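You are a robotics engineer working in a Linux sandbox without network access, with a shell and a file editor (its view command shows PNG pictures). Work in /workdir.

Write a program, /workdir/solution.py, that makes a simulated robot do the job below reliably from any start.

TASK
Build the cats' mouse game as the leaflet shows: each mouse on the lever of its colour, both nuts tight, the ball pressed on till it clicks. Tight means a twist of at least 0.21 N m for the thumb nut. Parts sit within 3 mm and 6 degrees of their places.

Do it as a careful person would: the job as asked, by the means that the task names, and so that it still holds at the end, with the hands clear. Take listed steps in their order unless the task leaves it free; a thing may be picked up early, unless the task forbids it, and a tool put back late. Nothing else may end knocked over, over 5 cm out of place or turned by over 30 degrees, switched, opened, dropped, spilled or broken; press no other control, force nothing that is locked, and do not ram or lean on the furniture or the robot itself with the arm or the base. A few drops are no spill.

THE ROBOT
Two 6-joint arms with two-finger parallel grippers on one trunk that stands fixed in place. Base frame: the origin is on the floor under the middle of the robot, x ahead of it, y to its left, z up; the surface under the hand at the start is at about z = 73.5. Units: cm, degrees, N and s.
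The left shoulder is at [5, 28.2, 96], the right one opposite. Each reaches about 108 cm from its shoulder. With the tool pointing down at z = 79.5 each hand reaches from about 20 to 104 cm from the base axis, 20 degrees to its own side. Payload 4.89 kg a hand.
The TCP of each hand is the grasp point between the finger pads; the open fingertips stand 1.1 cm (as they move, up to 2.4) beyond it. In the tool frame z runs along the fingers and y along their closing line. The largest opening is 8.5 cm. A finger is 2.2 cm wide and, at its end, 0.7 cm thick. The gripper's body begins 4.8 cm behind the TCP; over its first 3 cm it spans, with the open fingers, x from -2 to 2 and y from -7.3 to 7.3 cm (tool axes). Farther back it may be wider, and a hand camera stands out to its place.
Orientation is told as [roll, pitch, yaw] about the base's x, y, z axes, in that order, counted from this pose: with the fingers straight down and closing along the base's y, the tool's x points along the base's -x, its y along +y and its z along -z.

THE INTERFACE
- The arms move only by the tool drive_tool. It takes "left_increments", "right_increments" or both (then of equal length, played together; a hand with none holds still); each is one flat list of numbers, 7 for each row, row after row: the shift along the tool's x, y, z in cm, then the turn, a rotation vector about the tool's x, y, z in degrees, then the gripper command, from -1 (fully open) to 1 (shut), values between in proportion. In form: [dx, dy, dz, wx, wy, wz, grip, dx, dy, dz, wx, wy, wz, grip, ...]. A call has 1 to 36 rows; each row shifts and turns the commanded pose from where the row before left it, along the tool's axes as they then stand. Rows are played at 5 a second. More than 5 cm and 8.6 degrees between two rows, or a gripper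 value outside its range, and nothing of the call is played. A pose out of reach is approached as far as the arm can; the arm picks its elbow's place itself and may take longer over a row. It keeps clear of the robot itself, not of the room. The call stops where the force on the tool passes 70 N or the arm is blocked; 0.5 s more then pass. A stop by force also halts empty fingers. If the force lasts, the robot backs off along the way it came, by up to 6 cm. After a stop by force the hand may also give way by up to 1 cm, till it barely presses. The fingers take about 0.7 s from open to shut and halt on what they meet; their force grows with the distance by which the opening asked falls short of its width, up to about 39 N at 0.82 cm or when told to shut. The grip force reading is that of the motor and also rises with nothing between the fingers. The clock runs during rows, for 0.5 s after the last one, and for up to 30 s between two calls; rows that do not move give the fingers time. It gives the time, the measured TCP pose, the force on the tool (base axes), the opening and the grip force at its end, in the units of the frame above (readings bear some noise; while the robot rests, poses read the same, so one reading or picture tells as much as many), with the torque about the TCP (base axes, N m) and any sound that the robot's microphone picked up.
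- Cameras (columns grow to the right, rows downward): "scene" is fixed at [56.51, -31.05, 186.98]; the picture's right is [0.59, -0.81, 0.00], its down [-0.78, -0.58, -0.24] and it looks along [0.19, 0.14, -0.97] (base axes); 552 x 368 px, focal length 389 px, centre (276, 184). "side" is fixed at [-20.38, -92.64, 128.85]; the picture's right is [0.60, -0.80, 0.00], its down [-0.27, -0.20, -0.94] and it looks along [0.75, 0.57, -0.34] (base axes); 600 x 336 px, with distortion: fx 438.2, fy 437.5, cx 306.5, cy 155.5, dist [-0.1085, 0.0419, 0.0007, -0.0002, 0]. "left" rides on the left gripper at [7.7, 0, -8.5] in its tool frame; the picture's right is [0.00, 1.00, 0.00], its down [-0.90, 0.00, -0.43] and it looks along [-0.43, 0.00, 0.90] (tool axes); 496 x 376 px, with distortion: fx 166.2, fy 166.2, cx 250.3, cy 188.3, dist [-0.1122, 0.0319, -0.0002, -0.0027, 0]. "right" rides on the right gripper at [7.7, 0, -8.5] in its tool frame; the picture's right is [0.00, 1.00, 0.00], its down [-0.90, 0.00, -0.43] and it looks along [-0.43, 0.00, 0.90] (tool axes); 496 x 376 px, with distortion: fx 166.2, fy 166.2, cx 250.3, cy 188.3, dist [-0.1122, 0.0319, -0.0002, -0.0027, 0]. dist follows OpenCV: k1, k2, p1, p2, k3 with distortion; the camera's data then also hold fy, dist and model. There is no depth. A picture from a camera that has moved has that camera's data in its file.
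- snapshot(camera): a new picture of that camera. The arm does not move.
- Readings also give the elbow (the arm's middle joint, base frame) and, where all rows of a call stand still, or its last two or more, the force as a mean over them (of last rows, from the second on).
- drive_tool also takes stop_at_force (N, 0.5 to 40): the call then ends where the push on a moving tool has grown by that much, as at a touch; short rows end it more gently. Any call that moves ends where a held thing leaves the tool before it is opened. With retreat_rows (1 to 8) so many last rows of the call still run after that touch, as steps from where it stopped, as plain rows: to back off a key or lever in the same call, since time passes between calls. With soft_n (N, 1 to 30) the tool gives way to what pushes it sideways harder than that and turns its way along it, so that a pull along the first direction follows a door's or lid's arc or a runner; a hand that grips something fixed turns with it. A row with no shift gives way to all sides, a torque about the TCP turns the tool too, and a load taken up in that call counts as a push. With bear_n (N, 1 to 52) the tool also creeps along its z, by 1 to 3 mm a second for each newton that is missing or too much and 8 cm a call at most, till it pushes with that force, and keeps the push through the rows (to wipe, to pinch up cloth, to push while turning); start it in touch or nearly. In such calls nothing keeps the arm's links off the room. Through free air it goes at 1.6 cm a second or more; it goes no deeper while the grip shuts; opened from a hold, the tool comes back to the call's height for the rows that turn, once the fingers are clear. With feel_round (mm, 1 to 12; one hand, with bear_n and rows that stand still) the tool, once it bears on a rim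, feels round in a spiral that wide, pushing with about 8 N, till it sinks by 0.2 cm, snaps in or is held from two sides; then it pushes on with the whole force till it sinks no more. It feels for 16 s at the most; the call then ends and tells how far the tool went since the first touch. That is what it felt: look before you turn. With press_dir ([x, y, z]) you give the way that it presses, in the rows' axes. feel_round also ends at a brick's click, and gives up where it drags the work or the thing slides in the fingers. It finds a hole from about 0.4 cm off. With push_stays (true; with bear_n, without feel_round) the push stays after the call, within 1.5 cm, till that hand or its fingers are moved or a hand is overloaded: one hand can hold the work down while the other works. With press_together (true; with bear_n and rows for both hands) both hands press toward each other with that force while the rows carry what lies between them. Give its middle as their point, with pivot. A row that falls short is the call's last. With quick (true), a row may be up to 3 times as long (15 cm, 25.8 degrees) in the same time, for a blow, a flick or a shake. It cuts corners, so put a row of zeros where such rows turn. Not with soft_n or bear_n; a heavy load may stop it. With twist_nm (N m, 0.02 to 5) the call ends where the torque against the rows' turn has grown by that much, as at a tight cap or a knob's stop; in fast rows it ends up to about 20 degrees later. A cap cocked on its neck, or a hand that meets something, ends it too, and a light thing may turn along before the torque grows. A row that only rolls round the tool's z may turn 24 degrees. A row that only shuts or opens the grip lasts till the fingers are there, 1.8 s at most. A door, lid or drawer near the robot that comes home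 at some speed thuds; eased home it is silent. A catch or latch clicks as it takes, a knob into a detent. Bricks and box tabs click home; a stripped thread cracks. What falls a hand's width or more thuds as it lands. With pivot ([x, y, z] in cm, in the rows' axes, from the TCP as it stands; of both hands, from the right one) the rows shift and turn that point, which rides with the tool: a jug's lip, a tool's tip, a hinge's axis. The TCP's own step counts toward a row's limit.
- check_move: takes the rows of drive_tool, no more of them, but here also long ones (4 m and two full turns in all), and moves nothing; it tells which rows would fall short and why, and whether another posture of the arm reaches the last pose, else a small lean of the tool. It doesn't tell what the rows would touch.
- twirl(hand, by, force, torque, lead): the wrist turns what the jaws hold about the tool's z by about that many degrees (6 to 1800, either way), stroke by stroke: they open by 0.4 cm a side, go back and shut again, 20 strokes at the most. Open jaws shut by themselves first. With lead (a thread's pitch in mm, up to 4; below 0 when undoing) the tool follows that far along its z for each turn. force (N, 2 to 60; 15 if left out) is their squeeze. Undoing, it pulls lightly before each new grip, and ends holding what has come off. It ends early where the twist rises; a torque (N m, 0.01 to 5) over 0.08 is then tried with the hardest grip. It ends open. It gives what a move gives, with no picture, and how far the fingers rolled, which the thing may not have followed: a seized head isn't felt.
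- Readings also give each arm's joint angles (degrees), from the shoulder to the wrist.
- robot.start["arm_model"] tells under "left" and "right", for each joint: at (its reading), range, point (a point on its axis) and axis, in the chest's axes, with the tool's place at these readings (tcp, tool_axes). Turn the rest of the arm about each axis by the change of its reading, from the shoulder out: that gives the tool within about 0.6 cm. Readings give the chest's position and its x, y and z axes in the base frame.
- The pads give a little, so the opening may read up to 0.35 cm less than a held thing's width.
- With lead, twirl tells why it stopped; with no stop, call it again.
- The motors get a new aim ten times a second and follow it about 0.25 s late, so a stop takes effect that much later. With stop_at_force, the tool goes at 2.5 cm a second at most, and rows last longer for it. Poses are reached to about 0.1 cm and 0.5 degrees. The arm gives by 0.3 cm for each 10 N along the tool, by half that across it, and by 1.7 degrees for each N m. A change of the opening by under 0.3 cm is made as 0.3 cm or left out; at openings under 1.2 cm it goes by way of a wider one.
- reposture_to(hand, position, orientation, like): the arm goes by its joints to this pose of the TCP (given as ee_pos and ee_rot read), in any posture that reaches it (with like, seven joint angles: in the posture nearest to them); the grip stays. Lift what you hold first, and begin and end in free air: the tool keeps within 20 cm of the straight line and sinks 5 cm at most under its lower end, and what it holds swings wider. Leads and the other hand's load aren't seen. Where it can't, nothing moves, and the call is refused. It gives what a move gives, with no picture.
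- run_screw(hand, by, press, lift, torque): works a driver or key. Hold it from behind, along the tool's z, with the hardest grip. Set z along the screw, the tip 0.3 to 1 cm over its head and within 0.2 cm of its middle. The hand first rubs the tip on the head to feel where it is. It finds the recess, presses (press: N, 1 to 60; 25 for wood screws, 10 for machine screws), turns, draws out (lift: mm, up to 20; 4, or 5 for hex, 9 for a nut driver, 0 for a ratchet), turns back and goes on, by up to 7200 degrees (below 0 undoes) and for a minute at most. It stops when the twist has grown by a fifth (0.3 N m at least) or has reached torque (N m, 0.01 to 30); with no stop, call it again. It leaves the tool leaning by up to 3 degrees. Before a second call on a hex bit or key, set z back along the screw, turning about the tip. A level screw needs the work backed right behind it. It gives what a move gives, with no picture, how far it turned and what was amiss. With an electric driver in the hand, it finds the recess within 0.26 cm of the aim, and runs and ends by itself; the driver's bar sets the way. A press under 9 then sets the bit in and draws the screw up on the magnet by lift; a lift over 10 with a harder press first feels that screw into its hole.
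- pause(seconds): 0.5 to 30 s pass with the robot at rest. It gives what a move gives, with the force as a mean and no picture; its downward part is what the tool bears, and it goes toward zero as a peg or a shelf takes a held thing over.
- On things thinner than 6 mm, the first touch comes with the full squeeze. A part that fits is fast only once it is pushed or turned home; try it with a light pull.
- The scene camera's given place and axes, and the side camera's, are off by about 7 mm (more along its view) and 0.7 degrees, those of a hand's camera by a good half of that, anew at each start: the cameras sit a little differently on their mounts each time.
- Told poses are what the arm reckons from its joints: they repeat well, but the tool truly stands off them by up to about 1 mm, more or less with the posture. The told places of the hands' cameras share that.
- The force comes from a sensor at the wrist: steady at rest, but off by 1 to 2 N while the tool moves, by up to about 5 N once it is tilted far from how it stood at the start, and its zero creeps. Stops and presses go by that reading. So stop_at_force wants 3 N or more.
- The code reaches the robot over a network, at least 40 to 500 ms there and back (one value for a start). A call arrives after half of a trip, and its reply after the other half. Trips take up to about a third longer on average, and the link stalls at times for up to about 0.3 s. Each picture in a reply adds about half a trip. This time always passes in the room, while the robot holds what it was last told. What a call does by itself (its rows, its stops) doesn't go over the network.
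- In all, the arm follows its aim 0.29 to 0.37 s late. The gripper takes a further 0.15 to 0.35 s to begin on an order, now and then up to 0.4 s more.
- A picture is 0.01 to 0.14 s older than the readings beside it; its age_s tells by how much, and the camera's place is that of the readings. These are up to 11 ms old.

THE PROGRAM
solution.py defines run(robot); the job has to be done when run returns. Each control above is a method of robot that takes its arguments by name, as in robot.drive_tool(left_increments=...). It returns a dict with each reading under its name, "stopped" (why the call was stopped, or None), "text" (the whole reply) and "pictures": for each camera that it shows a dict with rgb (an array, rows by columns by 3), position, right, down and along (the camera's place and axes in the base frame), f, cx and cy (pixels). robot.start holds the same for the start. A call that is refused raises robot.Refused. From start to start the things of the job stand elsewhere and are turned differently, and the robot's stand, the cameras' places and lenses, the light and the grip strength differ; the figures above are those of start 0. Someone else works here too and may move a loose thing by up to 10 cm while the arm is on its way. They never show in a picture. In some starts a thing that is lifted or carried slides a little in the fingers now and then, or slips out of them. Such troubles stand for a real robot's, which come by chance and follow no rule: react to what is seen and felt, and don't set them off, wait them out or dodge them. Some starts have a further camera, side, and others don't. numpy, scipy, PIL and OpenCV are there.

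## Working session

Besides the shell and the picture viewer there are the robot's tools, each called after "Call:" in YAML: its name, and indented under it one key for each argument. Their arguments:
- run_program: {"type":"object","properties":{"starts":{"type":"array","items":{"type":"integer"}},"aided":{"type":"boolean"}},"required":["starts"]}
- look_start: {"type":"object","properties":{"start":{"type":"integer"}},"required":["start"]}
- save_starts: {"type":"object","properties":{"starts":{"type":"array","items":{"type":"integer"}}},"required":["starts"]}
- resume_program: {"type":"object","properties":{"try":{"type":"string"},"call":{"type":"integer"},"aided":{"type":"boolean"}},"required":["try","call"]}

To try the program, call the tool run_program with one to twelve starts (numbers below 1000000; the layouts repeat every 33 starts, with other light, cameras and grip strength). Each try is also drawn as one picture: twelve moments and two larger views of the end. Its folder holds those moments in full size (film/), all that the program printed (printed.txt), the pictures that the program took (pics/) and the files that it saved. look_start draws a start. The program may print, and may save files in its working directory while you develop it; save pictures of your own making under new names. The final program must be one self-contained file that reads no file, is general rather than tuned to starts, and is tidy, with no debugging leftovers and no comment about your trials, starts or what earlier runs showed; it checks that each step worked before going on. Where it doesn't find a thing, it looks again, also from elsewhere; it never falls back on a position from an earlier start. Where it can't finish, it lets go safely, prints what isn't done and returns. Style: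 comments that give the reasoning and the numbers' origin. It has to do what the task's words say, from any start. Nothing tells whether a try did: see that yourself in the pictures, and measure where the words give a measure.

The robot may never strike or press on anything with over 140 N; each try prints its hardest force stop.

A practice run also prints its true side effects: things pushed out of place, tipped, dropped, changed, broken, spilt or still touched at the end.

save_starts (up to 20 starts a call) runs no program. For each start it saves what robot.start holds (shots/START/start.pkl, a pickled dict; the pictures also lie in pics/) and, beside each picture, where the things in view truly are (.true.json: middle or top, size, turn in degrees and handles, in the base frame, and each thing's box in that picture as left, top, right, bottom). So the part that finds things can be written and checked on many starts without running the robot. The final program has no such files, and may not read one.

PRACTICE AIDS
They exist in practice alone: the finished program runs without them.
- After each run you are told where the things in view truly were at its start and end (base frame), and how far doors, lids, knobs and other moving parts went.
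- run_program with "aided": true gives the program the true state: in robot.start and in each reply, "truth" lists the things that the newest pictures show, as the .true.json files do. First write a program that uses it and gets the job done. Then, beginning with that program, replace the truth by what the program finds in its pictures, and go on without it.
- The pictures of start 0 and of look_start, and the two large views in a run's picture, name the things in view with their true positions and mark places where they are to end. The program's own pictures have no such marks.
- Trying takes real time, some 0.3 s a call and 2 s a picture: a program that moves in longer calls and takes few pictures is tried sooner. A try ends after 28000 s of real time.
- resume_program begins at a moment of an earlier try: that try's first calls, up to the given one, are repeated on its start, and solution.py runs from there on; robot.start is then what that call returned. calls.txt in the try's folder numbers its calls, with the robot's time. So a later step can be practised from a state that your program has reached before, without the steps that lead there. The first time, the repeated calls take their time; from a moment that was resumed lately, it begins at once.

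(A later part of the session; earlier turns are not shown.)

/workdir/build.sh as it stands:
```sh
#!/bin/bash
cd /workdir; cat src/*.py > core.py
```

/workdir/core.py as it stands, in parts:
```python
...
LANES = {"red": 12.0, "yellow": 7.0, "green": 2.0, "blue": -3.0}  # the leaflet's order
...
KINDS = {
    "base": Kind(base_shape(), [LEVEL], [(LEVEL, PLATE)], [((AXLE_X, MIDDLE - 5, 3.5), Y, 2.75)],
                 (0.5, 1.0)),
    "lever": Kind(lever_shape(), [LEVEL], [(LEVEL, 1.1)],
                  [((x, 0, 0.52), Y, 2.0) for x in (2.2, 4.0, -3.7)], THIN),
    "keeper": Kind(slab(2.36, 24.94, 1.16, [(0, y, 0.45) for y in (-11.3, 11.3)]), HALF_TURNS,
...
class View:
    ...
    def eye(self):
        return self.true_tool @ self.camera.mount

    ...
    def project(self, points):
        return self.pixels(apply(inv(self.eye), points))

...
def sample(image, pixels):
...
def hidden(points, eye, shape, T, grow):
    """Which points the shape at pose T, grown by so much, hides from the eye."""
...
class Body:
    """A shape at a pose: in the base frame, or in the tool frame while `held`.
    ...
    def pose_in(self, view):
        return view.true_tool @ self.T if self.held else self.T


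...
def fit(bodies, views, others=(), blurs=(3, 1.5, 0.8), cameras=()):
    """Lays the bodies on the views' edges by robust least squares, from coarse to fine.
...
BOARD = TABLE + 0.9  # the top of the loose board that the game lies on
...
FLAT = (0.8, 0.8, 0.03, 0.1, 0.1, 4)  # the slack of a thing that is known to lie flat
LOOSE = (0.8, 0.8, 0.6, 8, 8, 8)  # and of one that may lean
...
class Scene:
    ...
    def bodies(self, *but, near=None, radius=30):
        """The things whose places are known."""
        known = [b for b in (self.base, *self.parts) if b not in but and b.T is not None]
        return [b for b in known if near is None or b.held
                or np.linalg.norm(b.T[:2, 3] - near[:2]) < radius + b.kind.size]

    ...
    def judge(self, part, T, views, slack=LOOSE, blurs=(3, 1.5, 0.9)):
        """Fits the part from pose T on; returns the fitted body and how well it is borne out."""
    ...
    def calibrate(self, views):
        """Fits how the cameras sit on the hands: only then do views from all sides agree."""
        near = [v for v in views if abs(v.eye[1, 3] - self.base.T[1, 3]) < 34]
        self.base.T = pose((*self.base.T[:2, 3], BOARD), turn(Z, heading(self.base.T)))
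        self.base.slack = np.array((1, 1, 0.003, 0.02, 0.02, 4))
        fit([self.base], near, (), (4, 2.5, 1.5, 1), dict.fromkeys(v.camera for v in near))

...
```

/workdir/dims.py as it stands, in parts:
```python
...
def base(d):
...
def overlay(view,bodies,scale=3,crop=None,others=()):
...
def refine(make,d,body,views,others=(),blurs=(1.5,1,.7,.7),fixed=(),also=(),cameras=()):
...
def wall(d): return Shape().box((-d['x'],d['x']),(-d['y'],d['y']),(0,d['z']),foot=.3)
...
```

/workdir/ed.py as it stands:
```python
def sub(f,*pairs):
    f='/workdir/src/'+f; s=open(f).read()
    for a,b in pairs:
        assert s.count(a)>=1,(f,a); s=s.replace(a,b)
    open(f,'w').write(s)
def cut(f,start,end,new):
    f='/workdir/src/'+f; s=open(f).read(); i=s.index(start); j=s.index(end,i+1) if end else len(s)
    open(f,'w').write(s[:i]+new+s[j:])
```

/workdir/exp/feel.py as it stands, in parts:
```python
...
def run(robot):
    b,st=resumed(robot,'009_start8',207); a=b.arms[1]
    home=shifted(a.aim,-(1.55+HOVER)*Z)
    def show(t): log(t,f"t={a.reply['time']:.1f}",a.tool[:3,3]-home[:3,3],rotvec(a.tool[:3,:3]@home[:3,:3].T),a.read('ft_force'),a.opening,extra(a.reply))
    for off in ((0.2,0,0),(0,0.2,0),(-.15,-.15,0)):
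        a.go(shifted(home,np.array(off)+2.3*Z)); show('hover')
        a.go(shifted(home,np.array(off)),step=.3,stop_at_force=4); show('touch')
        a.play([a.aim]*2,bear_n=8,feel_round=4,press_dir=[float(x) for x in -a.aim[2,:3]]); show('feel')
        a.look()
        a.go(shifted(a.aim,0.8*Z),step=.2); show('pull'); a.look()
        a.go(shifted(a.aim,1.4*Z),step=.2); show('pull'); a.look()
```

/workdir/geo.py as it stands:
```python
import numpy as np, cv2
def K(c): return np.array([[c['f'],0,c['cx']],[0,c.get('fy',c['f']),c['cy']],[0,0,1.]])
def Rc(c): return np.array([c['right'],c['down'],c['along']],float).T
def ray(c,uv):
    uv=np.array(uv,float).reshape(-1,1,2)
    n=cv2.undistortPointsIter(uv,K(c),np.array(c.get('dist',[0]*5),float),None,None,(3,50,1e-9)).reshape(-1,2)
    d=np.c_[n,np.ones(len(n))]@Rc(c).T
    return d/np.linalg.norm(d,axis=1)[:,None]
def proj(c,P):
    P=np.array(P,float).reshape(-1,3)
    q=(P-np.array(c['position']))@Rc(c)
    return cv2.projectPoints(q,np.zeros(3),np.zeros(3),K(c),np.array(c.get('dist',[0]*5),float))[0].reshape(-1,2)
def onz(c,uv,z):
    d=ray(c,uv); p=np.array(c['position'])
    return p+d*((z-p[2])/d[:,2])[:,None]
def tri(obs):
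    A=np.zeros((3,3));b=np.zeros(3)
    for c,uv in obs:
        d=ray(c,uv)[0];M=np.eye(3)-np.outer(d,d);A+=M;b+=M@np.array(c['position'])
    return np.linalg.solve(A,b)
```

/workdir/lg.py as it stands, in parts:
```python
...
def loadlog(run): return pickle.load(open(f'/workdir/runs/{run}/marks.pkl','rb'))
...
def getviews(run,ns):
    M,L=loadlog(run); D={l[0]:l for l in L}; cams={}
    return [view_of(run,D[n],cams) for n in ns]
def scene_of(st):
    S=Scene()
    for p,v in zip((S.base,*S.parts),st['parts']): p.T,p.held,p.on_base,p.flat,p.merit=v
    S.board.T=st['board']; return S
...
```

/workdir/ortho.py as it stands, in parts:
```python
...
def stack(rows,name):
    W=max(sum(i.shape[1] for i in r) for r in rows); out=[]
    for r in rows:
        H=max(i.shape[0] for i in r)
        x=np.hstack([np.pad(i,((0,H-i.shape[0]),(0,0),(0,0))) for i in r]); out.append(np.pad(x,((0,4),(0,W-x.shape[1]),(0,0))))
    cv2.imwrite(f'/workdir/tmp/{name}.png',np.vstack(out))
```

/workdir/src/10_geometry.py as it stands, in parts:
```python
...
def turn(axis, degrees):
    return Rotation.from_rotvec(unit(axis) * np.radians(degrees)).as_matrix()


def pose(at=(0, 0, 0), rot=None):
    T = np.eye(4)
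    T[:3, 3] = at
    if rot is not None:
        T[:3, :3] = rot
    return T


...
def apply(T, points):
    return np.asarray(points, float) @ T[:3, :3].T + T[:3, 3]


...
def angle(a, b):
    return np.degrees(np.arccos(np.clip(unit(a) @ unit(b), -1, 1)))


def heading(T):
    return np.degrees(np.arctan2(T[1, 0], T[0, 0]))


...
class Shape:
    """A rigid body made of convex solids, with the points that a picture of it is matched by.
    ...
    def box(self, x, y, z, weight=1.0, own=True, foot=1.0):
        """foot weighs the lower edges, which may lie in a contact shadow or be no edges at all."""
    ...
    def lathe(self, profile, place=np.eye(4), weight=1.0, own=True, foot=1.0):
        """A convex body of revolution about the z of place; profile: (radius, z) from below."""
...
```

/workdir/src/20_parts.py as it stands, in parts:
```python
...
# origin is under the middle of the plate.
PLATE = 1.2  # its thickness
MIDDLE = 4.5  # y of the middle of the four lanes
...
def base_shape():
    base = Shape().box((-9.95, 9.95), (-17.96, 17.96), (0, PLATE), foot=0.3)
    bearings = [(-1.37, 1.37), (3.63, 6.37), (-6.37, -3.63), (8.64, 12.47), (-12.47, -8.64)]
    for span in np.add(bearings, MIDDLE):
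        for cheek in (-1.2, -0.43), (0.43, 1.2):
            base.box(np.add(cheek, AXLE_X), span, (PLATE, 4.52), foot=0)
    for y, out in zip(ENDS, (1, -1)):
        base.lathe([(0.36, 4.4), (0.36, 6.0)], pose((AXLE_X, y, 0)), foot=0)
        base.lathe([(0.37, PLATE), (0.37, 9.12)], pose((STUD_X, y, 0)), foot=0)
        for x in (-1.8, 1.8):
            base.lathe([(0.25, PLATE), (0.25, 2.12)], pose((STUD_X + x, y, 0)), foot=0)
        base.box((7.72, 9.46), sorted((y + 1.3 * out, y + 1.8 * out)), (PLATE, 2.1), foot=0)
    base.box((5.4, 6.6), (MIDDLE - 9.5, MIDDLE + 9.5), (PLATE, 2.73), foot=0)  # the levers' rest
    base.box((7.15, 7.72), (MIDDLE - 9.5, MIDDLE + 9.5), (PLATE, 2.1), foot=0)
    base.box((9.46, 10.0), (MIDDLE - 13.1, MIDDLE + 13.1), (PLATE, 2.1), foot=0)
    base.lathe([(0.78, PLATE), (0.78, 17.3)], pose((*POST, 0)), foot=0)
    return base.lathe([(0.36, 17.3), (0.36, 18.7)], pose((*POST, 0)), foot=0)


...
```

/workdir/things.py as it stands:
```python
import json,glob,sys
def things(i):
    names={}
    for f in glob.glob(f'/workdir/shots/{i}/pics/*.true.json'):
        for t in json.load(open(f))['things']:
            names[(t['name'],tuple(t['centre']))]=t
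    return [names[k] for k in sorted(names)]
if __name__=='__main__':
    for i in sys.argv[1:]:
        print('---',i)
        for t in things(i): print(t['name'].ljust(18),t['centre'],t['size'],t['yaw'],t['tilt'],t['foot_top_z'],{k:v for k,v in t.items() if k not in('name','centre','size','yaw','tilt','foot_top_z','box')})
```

View /workdir/tmp/leaf_a.png

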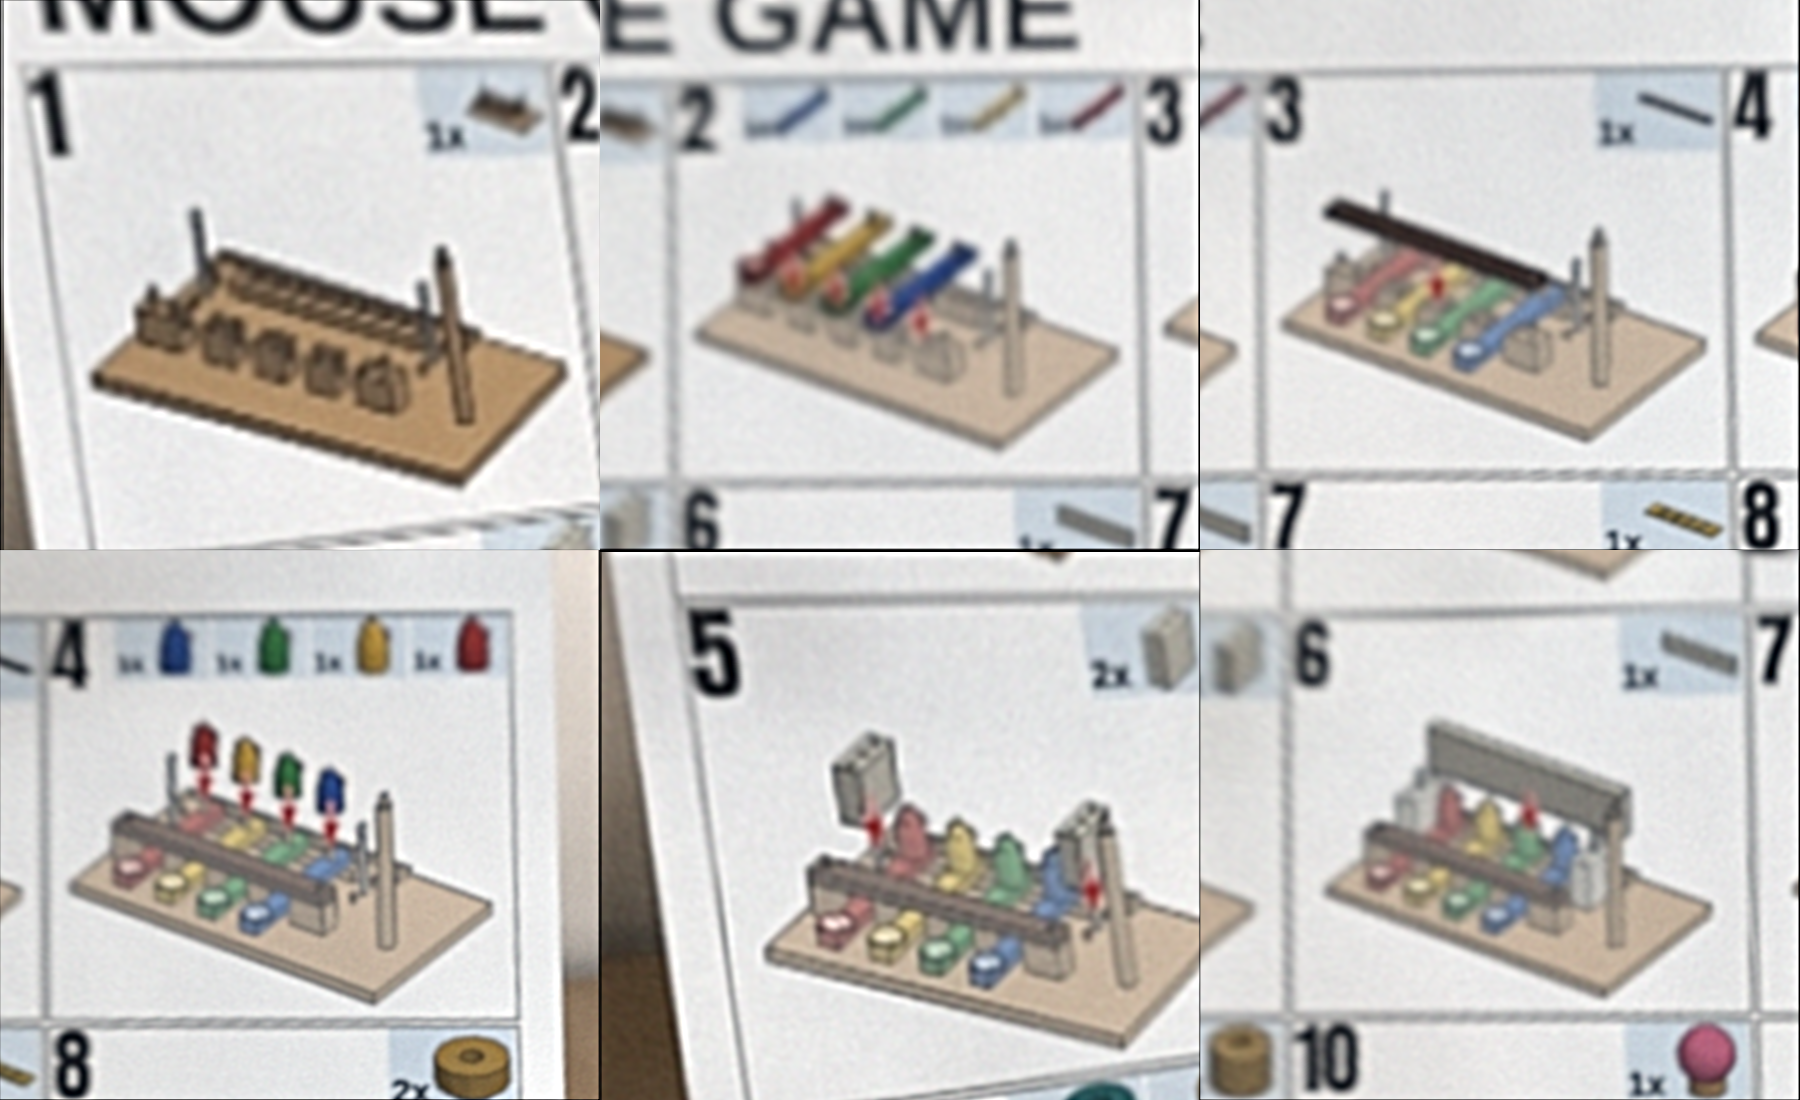

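```bash
cd /workdir && ./build.sh && cat > b1.py <<'EOF'
from lg import *
import dims
from dims import refine, overlay
from ortho import stack
def mk(d):
    s=Shape(); P=d['pz']
    s.box((-d['px'],d['px']),(-d['py'],d['py']),(0,P),foot=0.3)
    c=4.5
    spans=[(c+k*5-d['bw'],c+k*5+d['bw']) for k in(-1,0,1)]+[(c+d['e0'],c+d['e1']),(c-d['e1'],c-d['e0'])]
    for y in spans:
        for x in((d['bx']-d['bo'],d['bx']-d['bi']),(d['bx']+d['bi'],d['bx']+d['bo'])): s.box(x,y,(1.3,d['bz']),foot=0)
    for k in(-1,1):
        s.lathe([(d['kr'],4.4),(d['kr'],d['kz'])],pose((d['bx'],c+k*d['ky'],0)),foot=0)
        s.lathe([(d['sr'],1.3),(d['sr'],d['sz'])],pose((d['sx'],c+k*d['sy'],0)),foot=0)
        for j in(-1,1): s.lathe([(d['dr'],1.3),(d['dr'],d['dz'])],pose((d['sx']+j*d['dx'],c+k*d['sy'],0)),foot=0)
        s.box((d['w1'],d['w2']),sorted((c+k*d['wy0'],c+k*d['wy1'])),(1.3,d['wz']),foot=0)
    s.box((d['r0'],d['r1']),(c-d['ry'],c+d['ry']),(1.3,d['rz']),foot=0)
    s.box((d['w0'],d['w1']),(c-d['wy'],c+d['wy']),(1.3,d['wz']),foot=0)
    s.box((d['w2'],d['w3']),(c-d['wy1'],c+d['wy1']),(1.3,d['wz']),foot=0)
    s.lathe([(d['Pr'],1.3),(d['Pr'],d['Pz'])],pose((d['Px'],d['Py'],0)),foot=0)
    s.lathe([(d['Qr'],d['Pz']),(d['Qr'],d['Qz'])],pose((d['Px'],d['Py'],0)),foot=0)
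    return s
for run in ('012_start8','012_start2','009_start22'):
    M,L=loadlog(run)
    first=min(k for k,v in M.items() if v['name']=='step')
    surveyed=min(M)
    ns=[l[0] for l in L if l[1]=='snapshot' and l[0]<=surveyed]
    V=getviews(run,ns); S=scene_of(M[surveyed])
    for v in V: v.camera.error=M[surveyed]['arms'][0 if v.hand=='left' else 1][2].copy()
    V=[v for v in V if abs(v.eye[1,3]-S.base.T[1,3])<34]
    d=dict(px=9.95,py=17.96,pz=1.33,bw=1.37,e0=8.64,e1=12.47,bx=-3,bo=1.2,bi=.43,bz=4.66,kr=.36,kz=6.15,ky=11.3,sr=.37,sz=9.3,sx=4.5,sy=11.3,dr=.25,dz=2.25,dx=1.8,
      w0=7.15,w1=7.72,w2=9.46,w3=10,wy=9.5,wy0=12.6,wy1=13.1,wz=2.25,r0=5.4,r1=6.6,ry=9.5,rz=2.8,Pr=.78,Pz=17.36,Px=-2,Py=-14,Qr=.36,Qz=18.76)
    b=Body(mk(d),S.base.T,(1,1,.003,.02,.02,4)); cams=list({id(v.camera):v.camera for v in V}.values())
    print(run,len(V),[c.error for c in cams])
    refine(mk,d,b,V,S.bodies(S.base),blurs=(1.5,1,.7,.7,.7),fixed=('bz',),cameras=cams)
    print([c.error for c in cams])
EOF
time python3 b1.py
```

```text
012_start8 14 [array([-0.16, -0.  ,  0.75,  0.09,  0.17,  0.61]), array([-0.33, -0.02,  0.47, -0.2 , -0.08,  0.33])]
px=9.94 py=18.01 pz=1.28 bw=1.37 e0=8.63 e1=12.50 bx=-3.02 bo=1.19 bi=0.43 kr=0.28 kz=6.19? ky=11.13 sr=0.35 sz=9.17 sx=4.53 sy=11.30 dr=0.23 dz=2.00? dx=1.76 w0=6.85? w1=7.81 w2=9.47 w3=10.22? wy=9.53? wy0=12.63 wy1=13.14 wz=2.12 r0=5.32? r1=6.53? ry=9.43 rz=2.94? Pr=0.81 Pz=17.43 Px=-2.00 Py=-14.01 Qr=0.42 Qz=18.68 | rms 0.44 sup 0.73 [ 88.66 -18.09  74.4 ] -0.07 0.1
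[array([-0.13,  0.03,  0.65,  0.05,  0.14,  0.58]), array([-0.32,  0.02,  0.38, -0.24, -0.09,  0.32])]
012_start2 14 [array([ 0.19, -0.08,  0.34, -0.08,  0.1 ,  0.01]), array([0.13, 0.02, 0.1 , 0.57, 0.06, 0.62])]
px=9.99 py=18.03 pz=1.19 bw=1.37 e0=8.63 e1=12.45 bx=-3.09 bo=1.22 bi=0.43 kr=0.29 kz=6.12? ky=11.14 sr=0.36 sz=9.17? sx=4.46 sy=11.31 dr=0.14 dz=2.05? dx=1.82? w0=7.46? w1=7.55? w2=9.31? w3=10.24? wy=9.45? wy0=12.58? wy1=13.01? wz=2.20? r0=5.46? r1=7.04? ry=9.53? rz=2.63? Pr=0.81 Pz=17.36 Px=-2.03 Py=-14.02 Qr=0.42 Qz=18.61 | rms 0.47 sup 0.72 [93.74 -3.12 74.4 ] -0.19 0.2
[array([ 0.17, -0.09,  0.27, -0.18,  0.13,  0.02]), array([0.12, 0.02, 0.02, 0.49, 0.05, 0.64])]
009_start22 13 [array([ 0.07, -0.11, -0.48,  0.43,  0.16,  0.49]), array([ 0.41,  0.  , -0.76, -0.03, -0.21,  0.11])]
px=9.92 py=18.02 pz=1.24 bw=1.36 e0=8.67 e1=12.48 bx=-3.05 bo=1.19 bi=0.45 kr=0.28 kz=6.18? ky=11.15 sr=0.35 sz=9.16? sx=4.53 sy=11.30 dr=0.20 dz=2.12? dx=1.79 w0=7.03 w1=7.79 w2=9.49 w3=10.10? wy=9.54? wy0=12.67? wy1=13.15 wz=2.12 r0=5.30? r1=6.56? ry=9.43 rz=2.96? Pr=0.80 Pz=17.44 Px=-2.00 Py=-14.01 Qr=0.41 Qz=18.67 | rms 0.37 sup 0.77 [ 88.69 -18.2   74.4 ] -0.11 0.1
[array([ 0.07, -0.08, -0.57,  0.42,  0.14,  0.47]), array([ 0.43,  0.05, -0.83, -0.03, -0.25,  0.11])]
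real	0m25.561s
user	0m28.079s
sys	0m0.208s
```

```bash
cd /workdir && python3 - <<'EOF'
from ed import *
sub('20_parts.py',
("PLATE = 1.2  # its thickness","PLATE = 1.4  # its thickness"),
("Shape().box((-9.95, 9.95), (-17.96, 17.96), (0, PLATE), foot=0.3)","Shape().box((-9.95, 9.95), (-18, 18), (0, PLATE - 0.13), foot=0.3)  # well rounded"),
("(PLATE, 4.52)","(PLATE, 4.66)"),
("[(0.36, 4.4), (0.36, 6.0)]","[(0.36, 4.6), (0.36, 6.15)]"),
("(0.37, 9.12)","(0.36, 9.17)"),("[(0.37, PLATE)","[(0.36, PLATE)"),
("(0.25, 2.12)","(0.22, 2.15)"),("[(0.25, PLATE)","[(0.22, PLATE)"),
("(PLATE, 2.1)","(PLATE, 2.15)"),("(PLATE, 2.73)","(PLATE, 2.78)"),
("[(0.78, PLATE), (0.78, 17.3)]","[(0.8, PLATE), (0.8, 17.38)]"),
("[(0.36, 17.3), (0.36, 18.7)]","[(0.41, 17.38), (0.41, 18.7)]"),
)
EOF
./build.sh && cat > b2.py <<'EOF'
from lg import *
import dims
from dims import refine, overlay
from ortho import stack
run='012_start8'
M,L=loadlog(run)
print([ (l[0],l[2]['camera'][0]) for l in L if l[1]=='snapshot' and 282<l[0]<345])
# recalibrate with the new base
sv=min(M); V0=getviews(run,[l[0] for l in L if l[1]=='snapshot' and l[0]<=sv]); S0=scene_of(M[sv]); S0.calibrate(V0)
E={v.hand:v.camera.error for v in V0}; print(E)
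ims=[]
for ns,k in (((284,286,289),289),((298,300,303),303),((312,314,317),317)):
    V=getviews(run,ns); S=scene_of(V[-1].state)
    for v in V: v.camera.error=E[v.hand].copy()
    p=[p for p in S.parts if p.sort=='wall'][0]
    T=pose((*p.T[:2,3],BOARD),turn(Z,heading(p.T)))
    d=dict(x=.76,y=12.44,z=5.45); b=Body(dims.wall(d),T,(.5,.5,.003,.02,.02,3))
    refine(dims.wall,d,b,V,S.bodies(p))
    b2=Body(p.shape,p.T,LOOSE); fit([b2],V,S.bodies(p)); print('loose',b2.T[:3,3],angle(b2.T[:3,2],Z),b2.doubt)
    ims.append([overlay(v,[b],2,crop=(100,20,396,300)) for v in V])
stack(ims[:2],'a')
EOF
time python3 b2.py
```

```text
[(284, 'r'), (286, 'r'), (289, 'r'), (298, 'r'), (300, 'r'), (303, 'r'), (312, 'r'), (314, 'r'), (317, 'r'), (326, 'r'), (328, 'r'), (331, 'r'), (336, 'r'), (338, 'r'), (344, 'r')]
{'left': array([-0.18,  0.09,  0.65,  0.18,  0.2 ,  0.62]), 'right': array([-0.33,  0.05,  0.38, -0.15, -0.08,  0.32])}
x=0.75 y=12.37 z=5.58 | rms 0.49 sup 0.79 [ 97.31 -60.47  74.4 ] 59.87 0.1
loose [ 97.34 -60.5   77.1 ] 1.3558468237963635 [0.03 0.02 0.03 0.15 0.14 0.05]
x=0.77 y=12.37 z=5.59 | rms 0.4 sup 0.85 [ 85.84 -41.77  74.4 ] 89.66 0.0
loose [ 85.86 -41.81  77.21] 1.3895700638409743 [0.02 0.02 0.03 0.21 0.15 0.06]
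x=0.77 y=12.38 z=5.58 | rms 0.4 sup 0.85 [ 85.74 -41.76  74.4 ] 89.85 0.0
loose [ 85.76 -41.81  77.2 ] 1.4064926571494916 [0.02 0.02 0.03 0.21 0.15 0.06]
real	0m2.042s
user	0m2.249s
sys	0m0.096s
```

View /workdir/tmp/a.png

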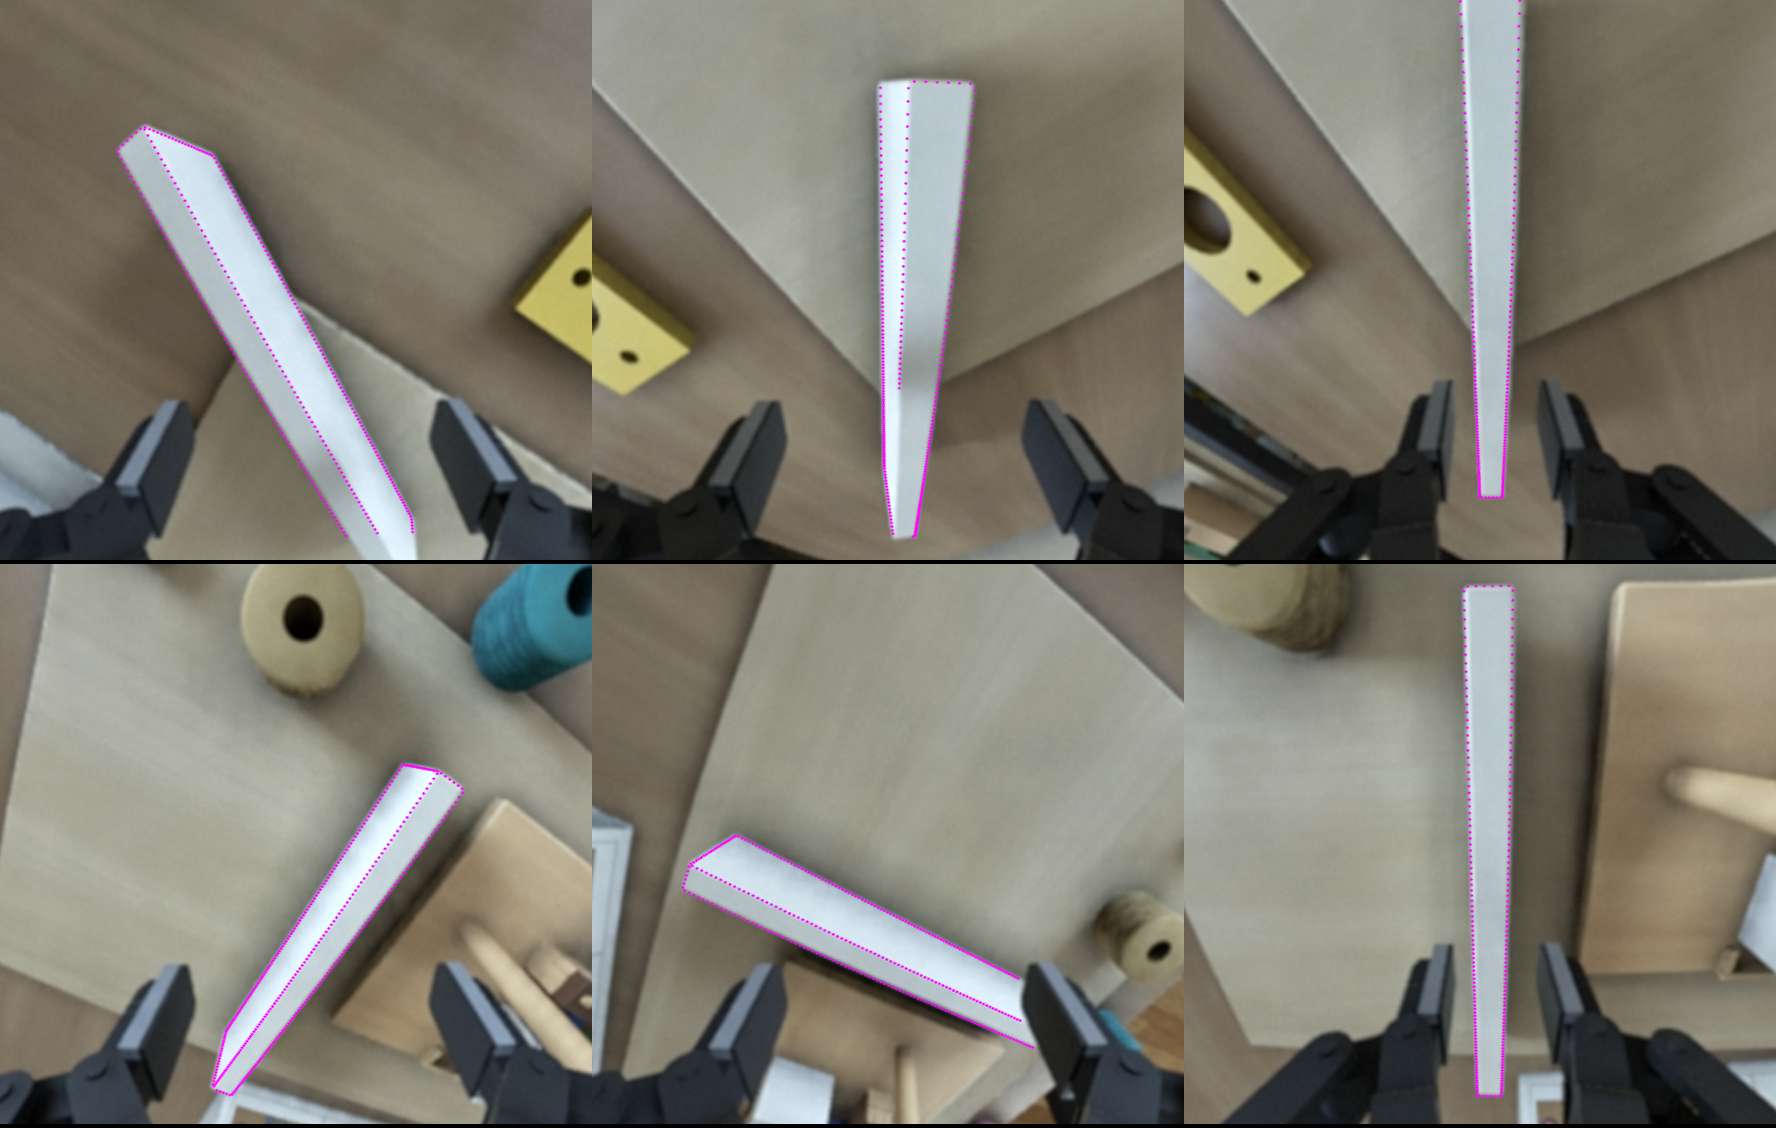

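```bash
cd /workdir && cat > b3.py <<'EOF'
from lg import *
from ortho import stack
rows=[]
for run in ('012_start8','012_start2'):
    M,L=loadlog(run)
    marks=sorted(k for k,v in M.items() if v['name']=='step' and v['step'][0]=='mouse'); marks.append(min(k for k,v in M.items() if v['name']=='step' and v['step'][0]=='block'))
    for a,b in list(zip(marks,marks[1:])):
        col=M[a]['step'][1]
        if (run,col) not in (('012_start8','red'),('012_start8','blue'),('012_start2','yellow'),('012_start2','green')): continue
        ns=[l[0] for l in L if l[1]=='snapshot' and a<l[0]<=b]; row=[]
        for v in getviews(run,ns)[-5:]:
            S=scene_of(v.state); p=[p for p in S.parts if p.name==col+' mouse'][0]
            c=apply(p.pose_in(v),(0,0,2.6)); u=v.project(c); r=2.8*166/np.linalg.norm(c-v.eye[:3,3])
            A=np.array([[150/r,0,150-u[0]*150/r],[0,150/r,150-u[1]*150/r]])
            im=cv2.warpAffine(v.rgb[:,:,::-1].copy(),A,(300,300),flags=cv2.INTER_CUBIC); cv2.putText(im,str(v.n),(3,15),0,.5,(255,255,255)); row.append(im)
        rows.append(row)
stack(rows,'a')
EOF
python3 b3.py
```

```text
(no output)
```

View /workdir/tmp/a.png

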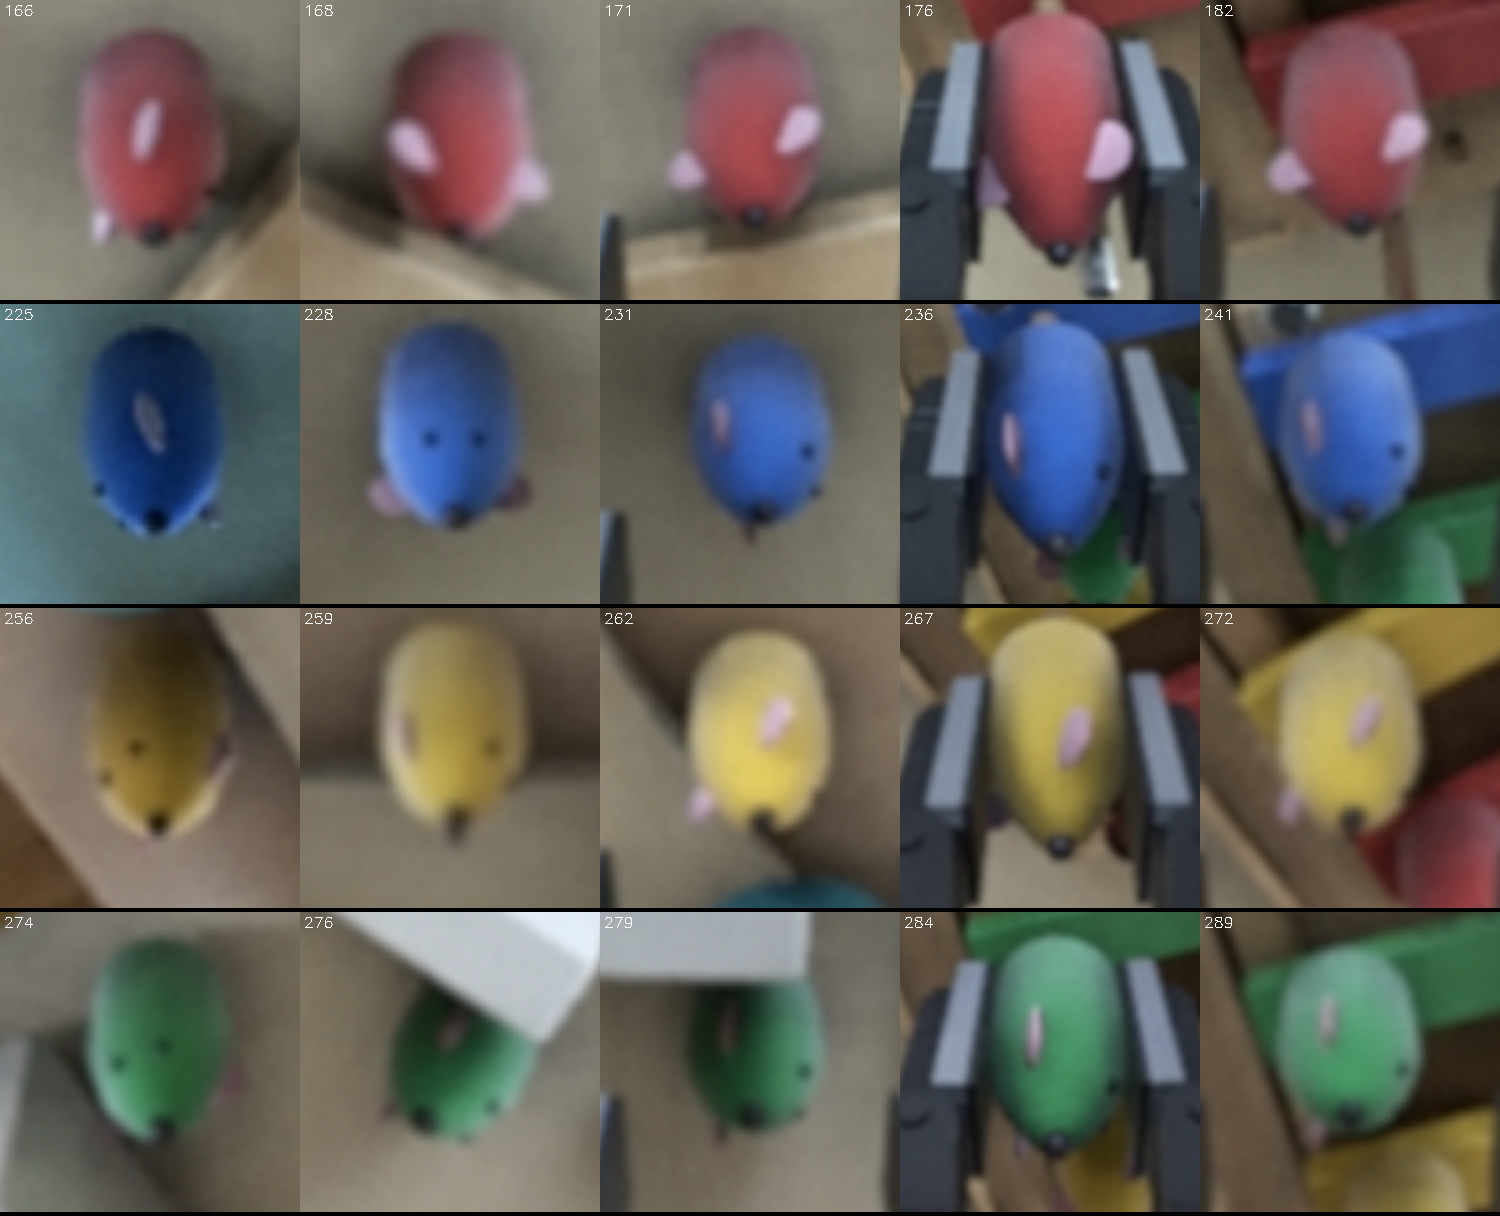

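```bash
cd /workdir && cat > b4.py <<'EOF'
from lg import *
from ortho import stack
import things
data=[]
for run in ('012_start8','012_start2','009_start22','009_start2','009_start8','010_start2','011_start8'):
    try: M,L=loadlog(run)
    except Exception as e: print(run,e); continue
    marks=sorted(k for k,v in M.items() if v['name']=='step')+[9999]
    for a,b in zip(marks,marks[1:]):
        if M[a]['step'][0]!='mouse': continue
        col=M[a]['step'][1]
        ns=[l[0] for l in L if l[1]=='snapshot' and a<l[0]<=b]
        V=getviews(run,ns)
        hv=[k for k,v in enumerate(V) if any(p[1] for p in v.state['parts'])]
        if not hv: continue
        V3=V[max(hv[0]-4,0):hv[0]]
        def tr(v):
            t=v.truth; t=t['things'] if isinstance(t,dict) else t
            return [x for x in (t or []) if x['name']==col+' mouse']
        if not tr(V3[-1]): continue
        t=tr(V3[-1])[0]
        V3=[v for v in V3 if tr(v) and np.linalg.norm(np.subtract(tr(v)[0]['centre'],t['centre']))<.2]
        if t['tilt']>3: continue
        S=scene_of(V3[-1].state); p=[p for p in S.parts if p.name==col+' mouse'][0]
        body,m=S.judge(p,p.T,V3,FLAT)
        T=pose(body.T[:3,3],turn(Z,t['yaw']+90))
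        data.append((run,col,T,V3,S.bodies(p,near=T[:3,3],radius=8),V[hv[0]])); print(run,col,t['yaw'],len(V3),round(m,2))
pickle.dump([(r,c,T,[v.n for v in V],h.n) for r,c,T,V,o,h in data],open('tmp/mice.pkl','wb'))
sh=KINDS['mouse'].shape
def avg(pts,f,cols):
    tot=np.zeros(len(pts));w=np.zeros(len(pts))+1e-6
    for run,col,T,V,o,_ in data:
        if col not in cols: continue
        for v in V:
            P=apply(T,pts); ok=~hidden(P,v.eye[:3,3],sh,T,-.05); tot+=ok*f(v,v.project(P)); w+=ok
    return tot/w
def mag(v,u): c=sample(v.colours,u); return np.clip(c[:,0]-c[:,1],-.1,.5)
def dark(v,u):
    b=v.colours[...,2].copy(); return sample(cv2.medianBlur(b,5)-b,u)
def show(a,n,lo,hi): return cv2.resize(cv2.cvtColor((np.clip((a.reshape(n)-lo)/(hi-lo),0,1)*255).astype(np.uint8),cv2.COLOR_GRAY2BGR)[::-1],None,fx=4,fy=4,interpolation=0)
rows=[[],[]]
for x in (0,.15,.3,.45):
    g=np.mgrid[1.5:5:.05,-2:2:.05].reshape(2,-1).T; a=avg(np.c_[np.full(len(g),x),g[:,1],g[:,0]],mag,('green','yellow')); rows[0].append(show(a,(70,80),-.1,.5)); print(x,a.max(),g[a.argmax()])
g=np.mgrid[1.5:4.5:.05,0:360:2].reshape(2,-1).T
r=np.interp(g[:,0],(0,1.2,2.2,2.8,3.4,3.9,4.3,4.5),(1.33,1.35,1.35,1.2,.98,.75,.45,.2))
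for dr in (0,.08):
    a=avg(np.c_[(r+dr)*np.cos(np.radians(g[:,1])),(r+dr)*np.sin(np.radians(g[:,1])),g[:,0]],dark,LANES); rows[1].append(show(a,(60,180),0,.2))
    for sel in (g[:,1]<180,g[:,1]>180): k=np.argmax(a*sel*(g[:,0]<4)); print(dr,a[k],g[k],r[k])
stack(rows,'a')
EOF
python3 b4.py
```

```text
012_start8 red -171.0 3 0.76
012_start8 yellow -157.0 4 0.86
012_start8 green 178.0 3 0.86
012_start8 blue -90.0 4 0.92
012_start2 red -54.0 3 0.84
012_start2 yellow -158.0 4 0.78
012_start2 green -95.0 3 0.87
012_start2 blue -136.0 3 0.83
009_start22 red 94.0 3 0.87
009_start22 yellow -90.0 4 0.87
009_start8 red -171.0 3 0.76
009_start8 yellow -157.0 4 0.87[ WARN:0@2.085] global loadsave.cpp:275 findDecoder imread_('/workdir/runs/011_start8/views/193.png'): can't open/read file: check file path/integrity
Traceback (most recent call last):
  File "/workdir/b4.py", line 13, in <module>
    V=getviews(run,ns)
  File "/workdir/lg.py", line 15, in getviews
    return [view_of(run,D[n],cams) for n in ns]
            ~~~~~~~^^^^^^^^^^^^^^^
  File "/workdir/lg.py", line 6, in view_of
    n,_,k,e=entry; p=dict(e['picture']); p['rgb']=cv2.imread(f'/workdir/runs/{run}/views/{n}.png')[:,:,::-1].copy()
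                                                  ~~~~~~~~~~~~~~~~~~~~~~~~~~~~~~~~~~~~~~~~~~~~~~~~^^^^^^^^^^
TypeError: 'NoneType' object is not subscriptable
```

View /workdir/tmp/a.png

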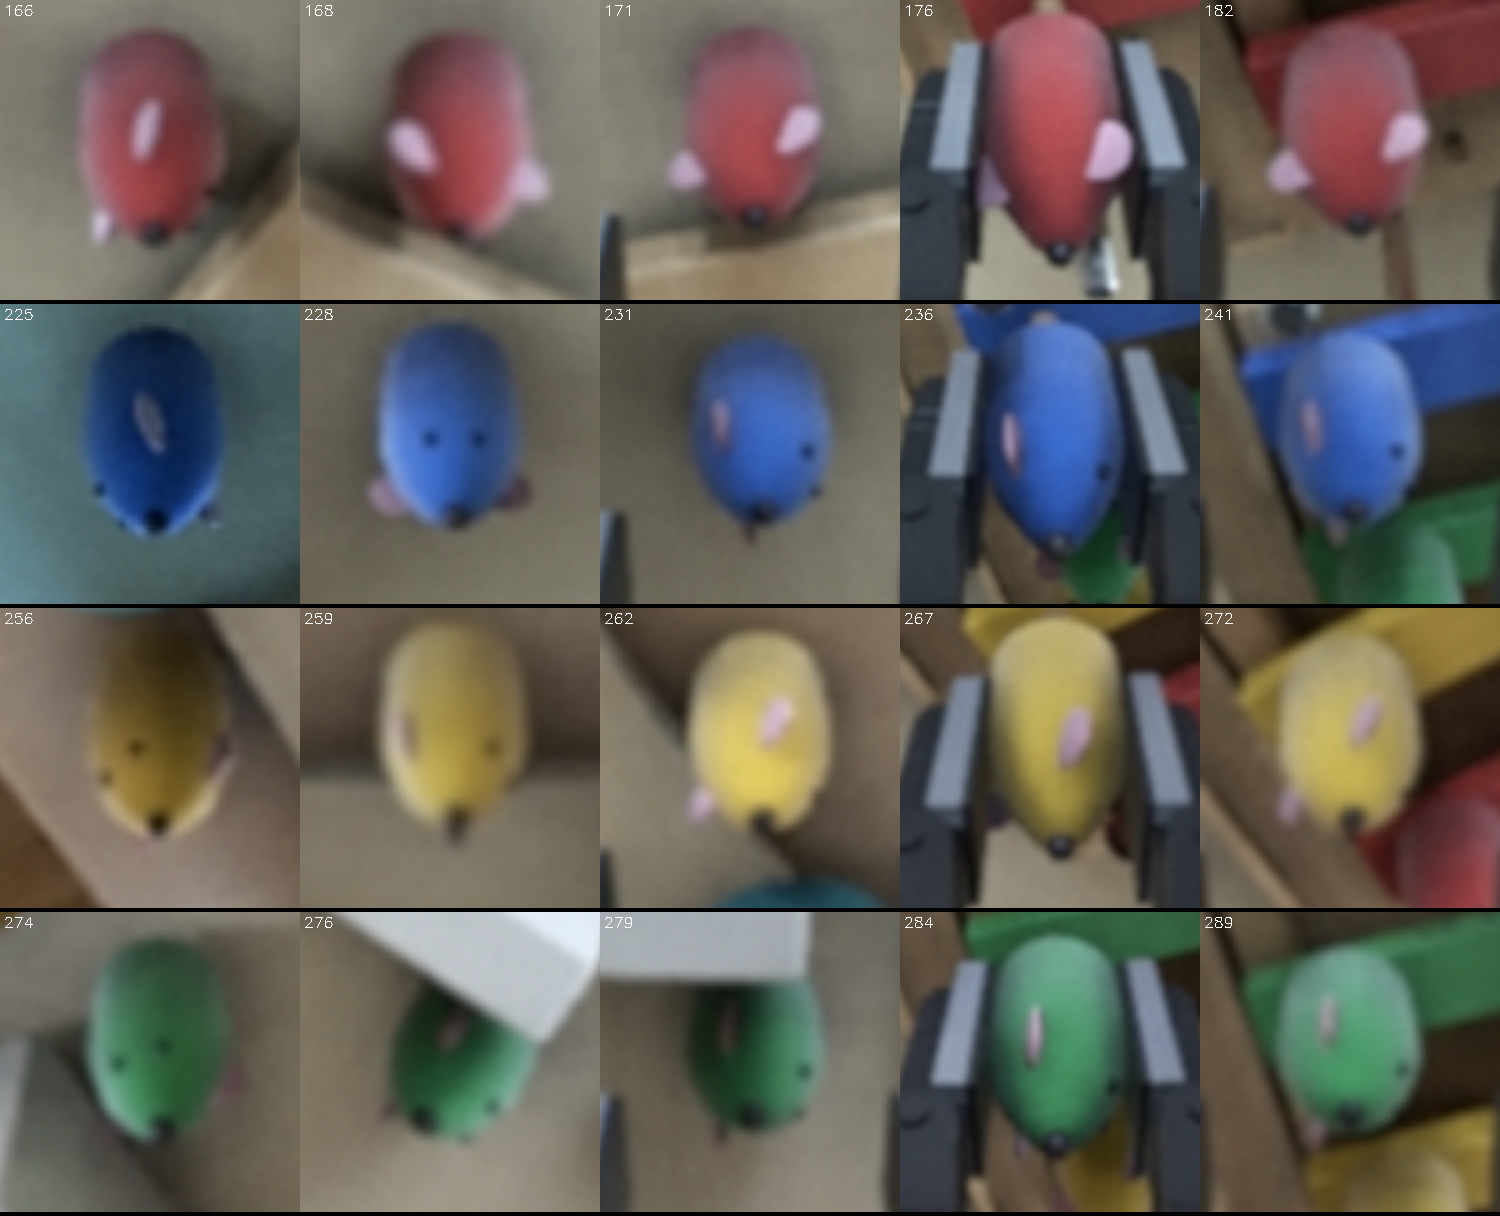

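```bash
cd /workdir && sed -i "s/,'009_start2','009_start8','010_start2','011_start8')/)/" b4.py && python3 b4.py | tail -8
```

```text
0 0.026443005252209516 [2.   1.75]
0.15 0.046851298031593866 [3.85 1.25]
0.3 0.1103821985877852 [3.45 1.25]
0.45 0.18570215309886423 [3.5  1.15]
0 0.2219225644044721 [  3.5 152. ] 0.9339999999999999
0 0.3340813745078437 [  3.5 202. ] 0.9339999999999999
0.08 0.2678223610698939 [  3.6 154. ] 0.8879999999999999
0.08 0.34377141901889735 [  3.6 204. ] 0.8879999999999999
```

```bash
cd /workdir && sed -i "s/for x in (0,.15,.3,.45)/for x in (.3,.4,.5,.6)/; s/a,(70,80),-.1,.5/a,(70,80),-.3,.3/; s/np.clip(c\[:,0\]-c\[:,1\],-.1,.5)/np.clip(c[:,0]-c[:,1],-.3,.5)/" b4.py && python3 b4.py | tail -8 | head -4
```

```text
0.3 0.1103821985877852 [3.45 1.25]
0.4 0.16826261762785155 [3.5  1.15]
0.5 0.1947093555772274 [3.4 1.2]
0.6 0.1746500419282533 [3.4  1.15]
```

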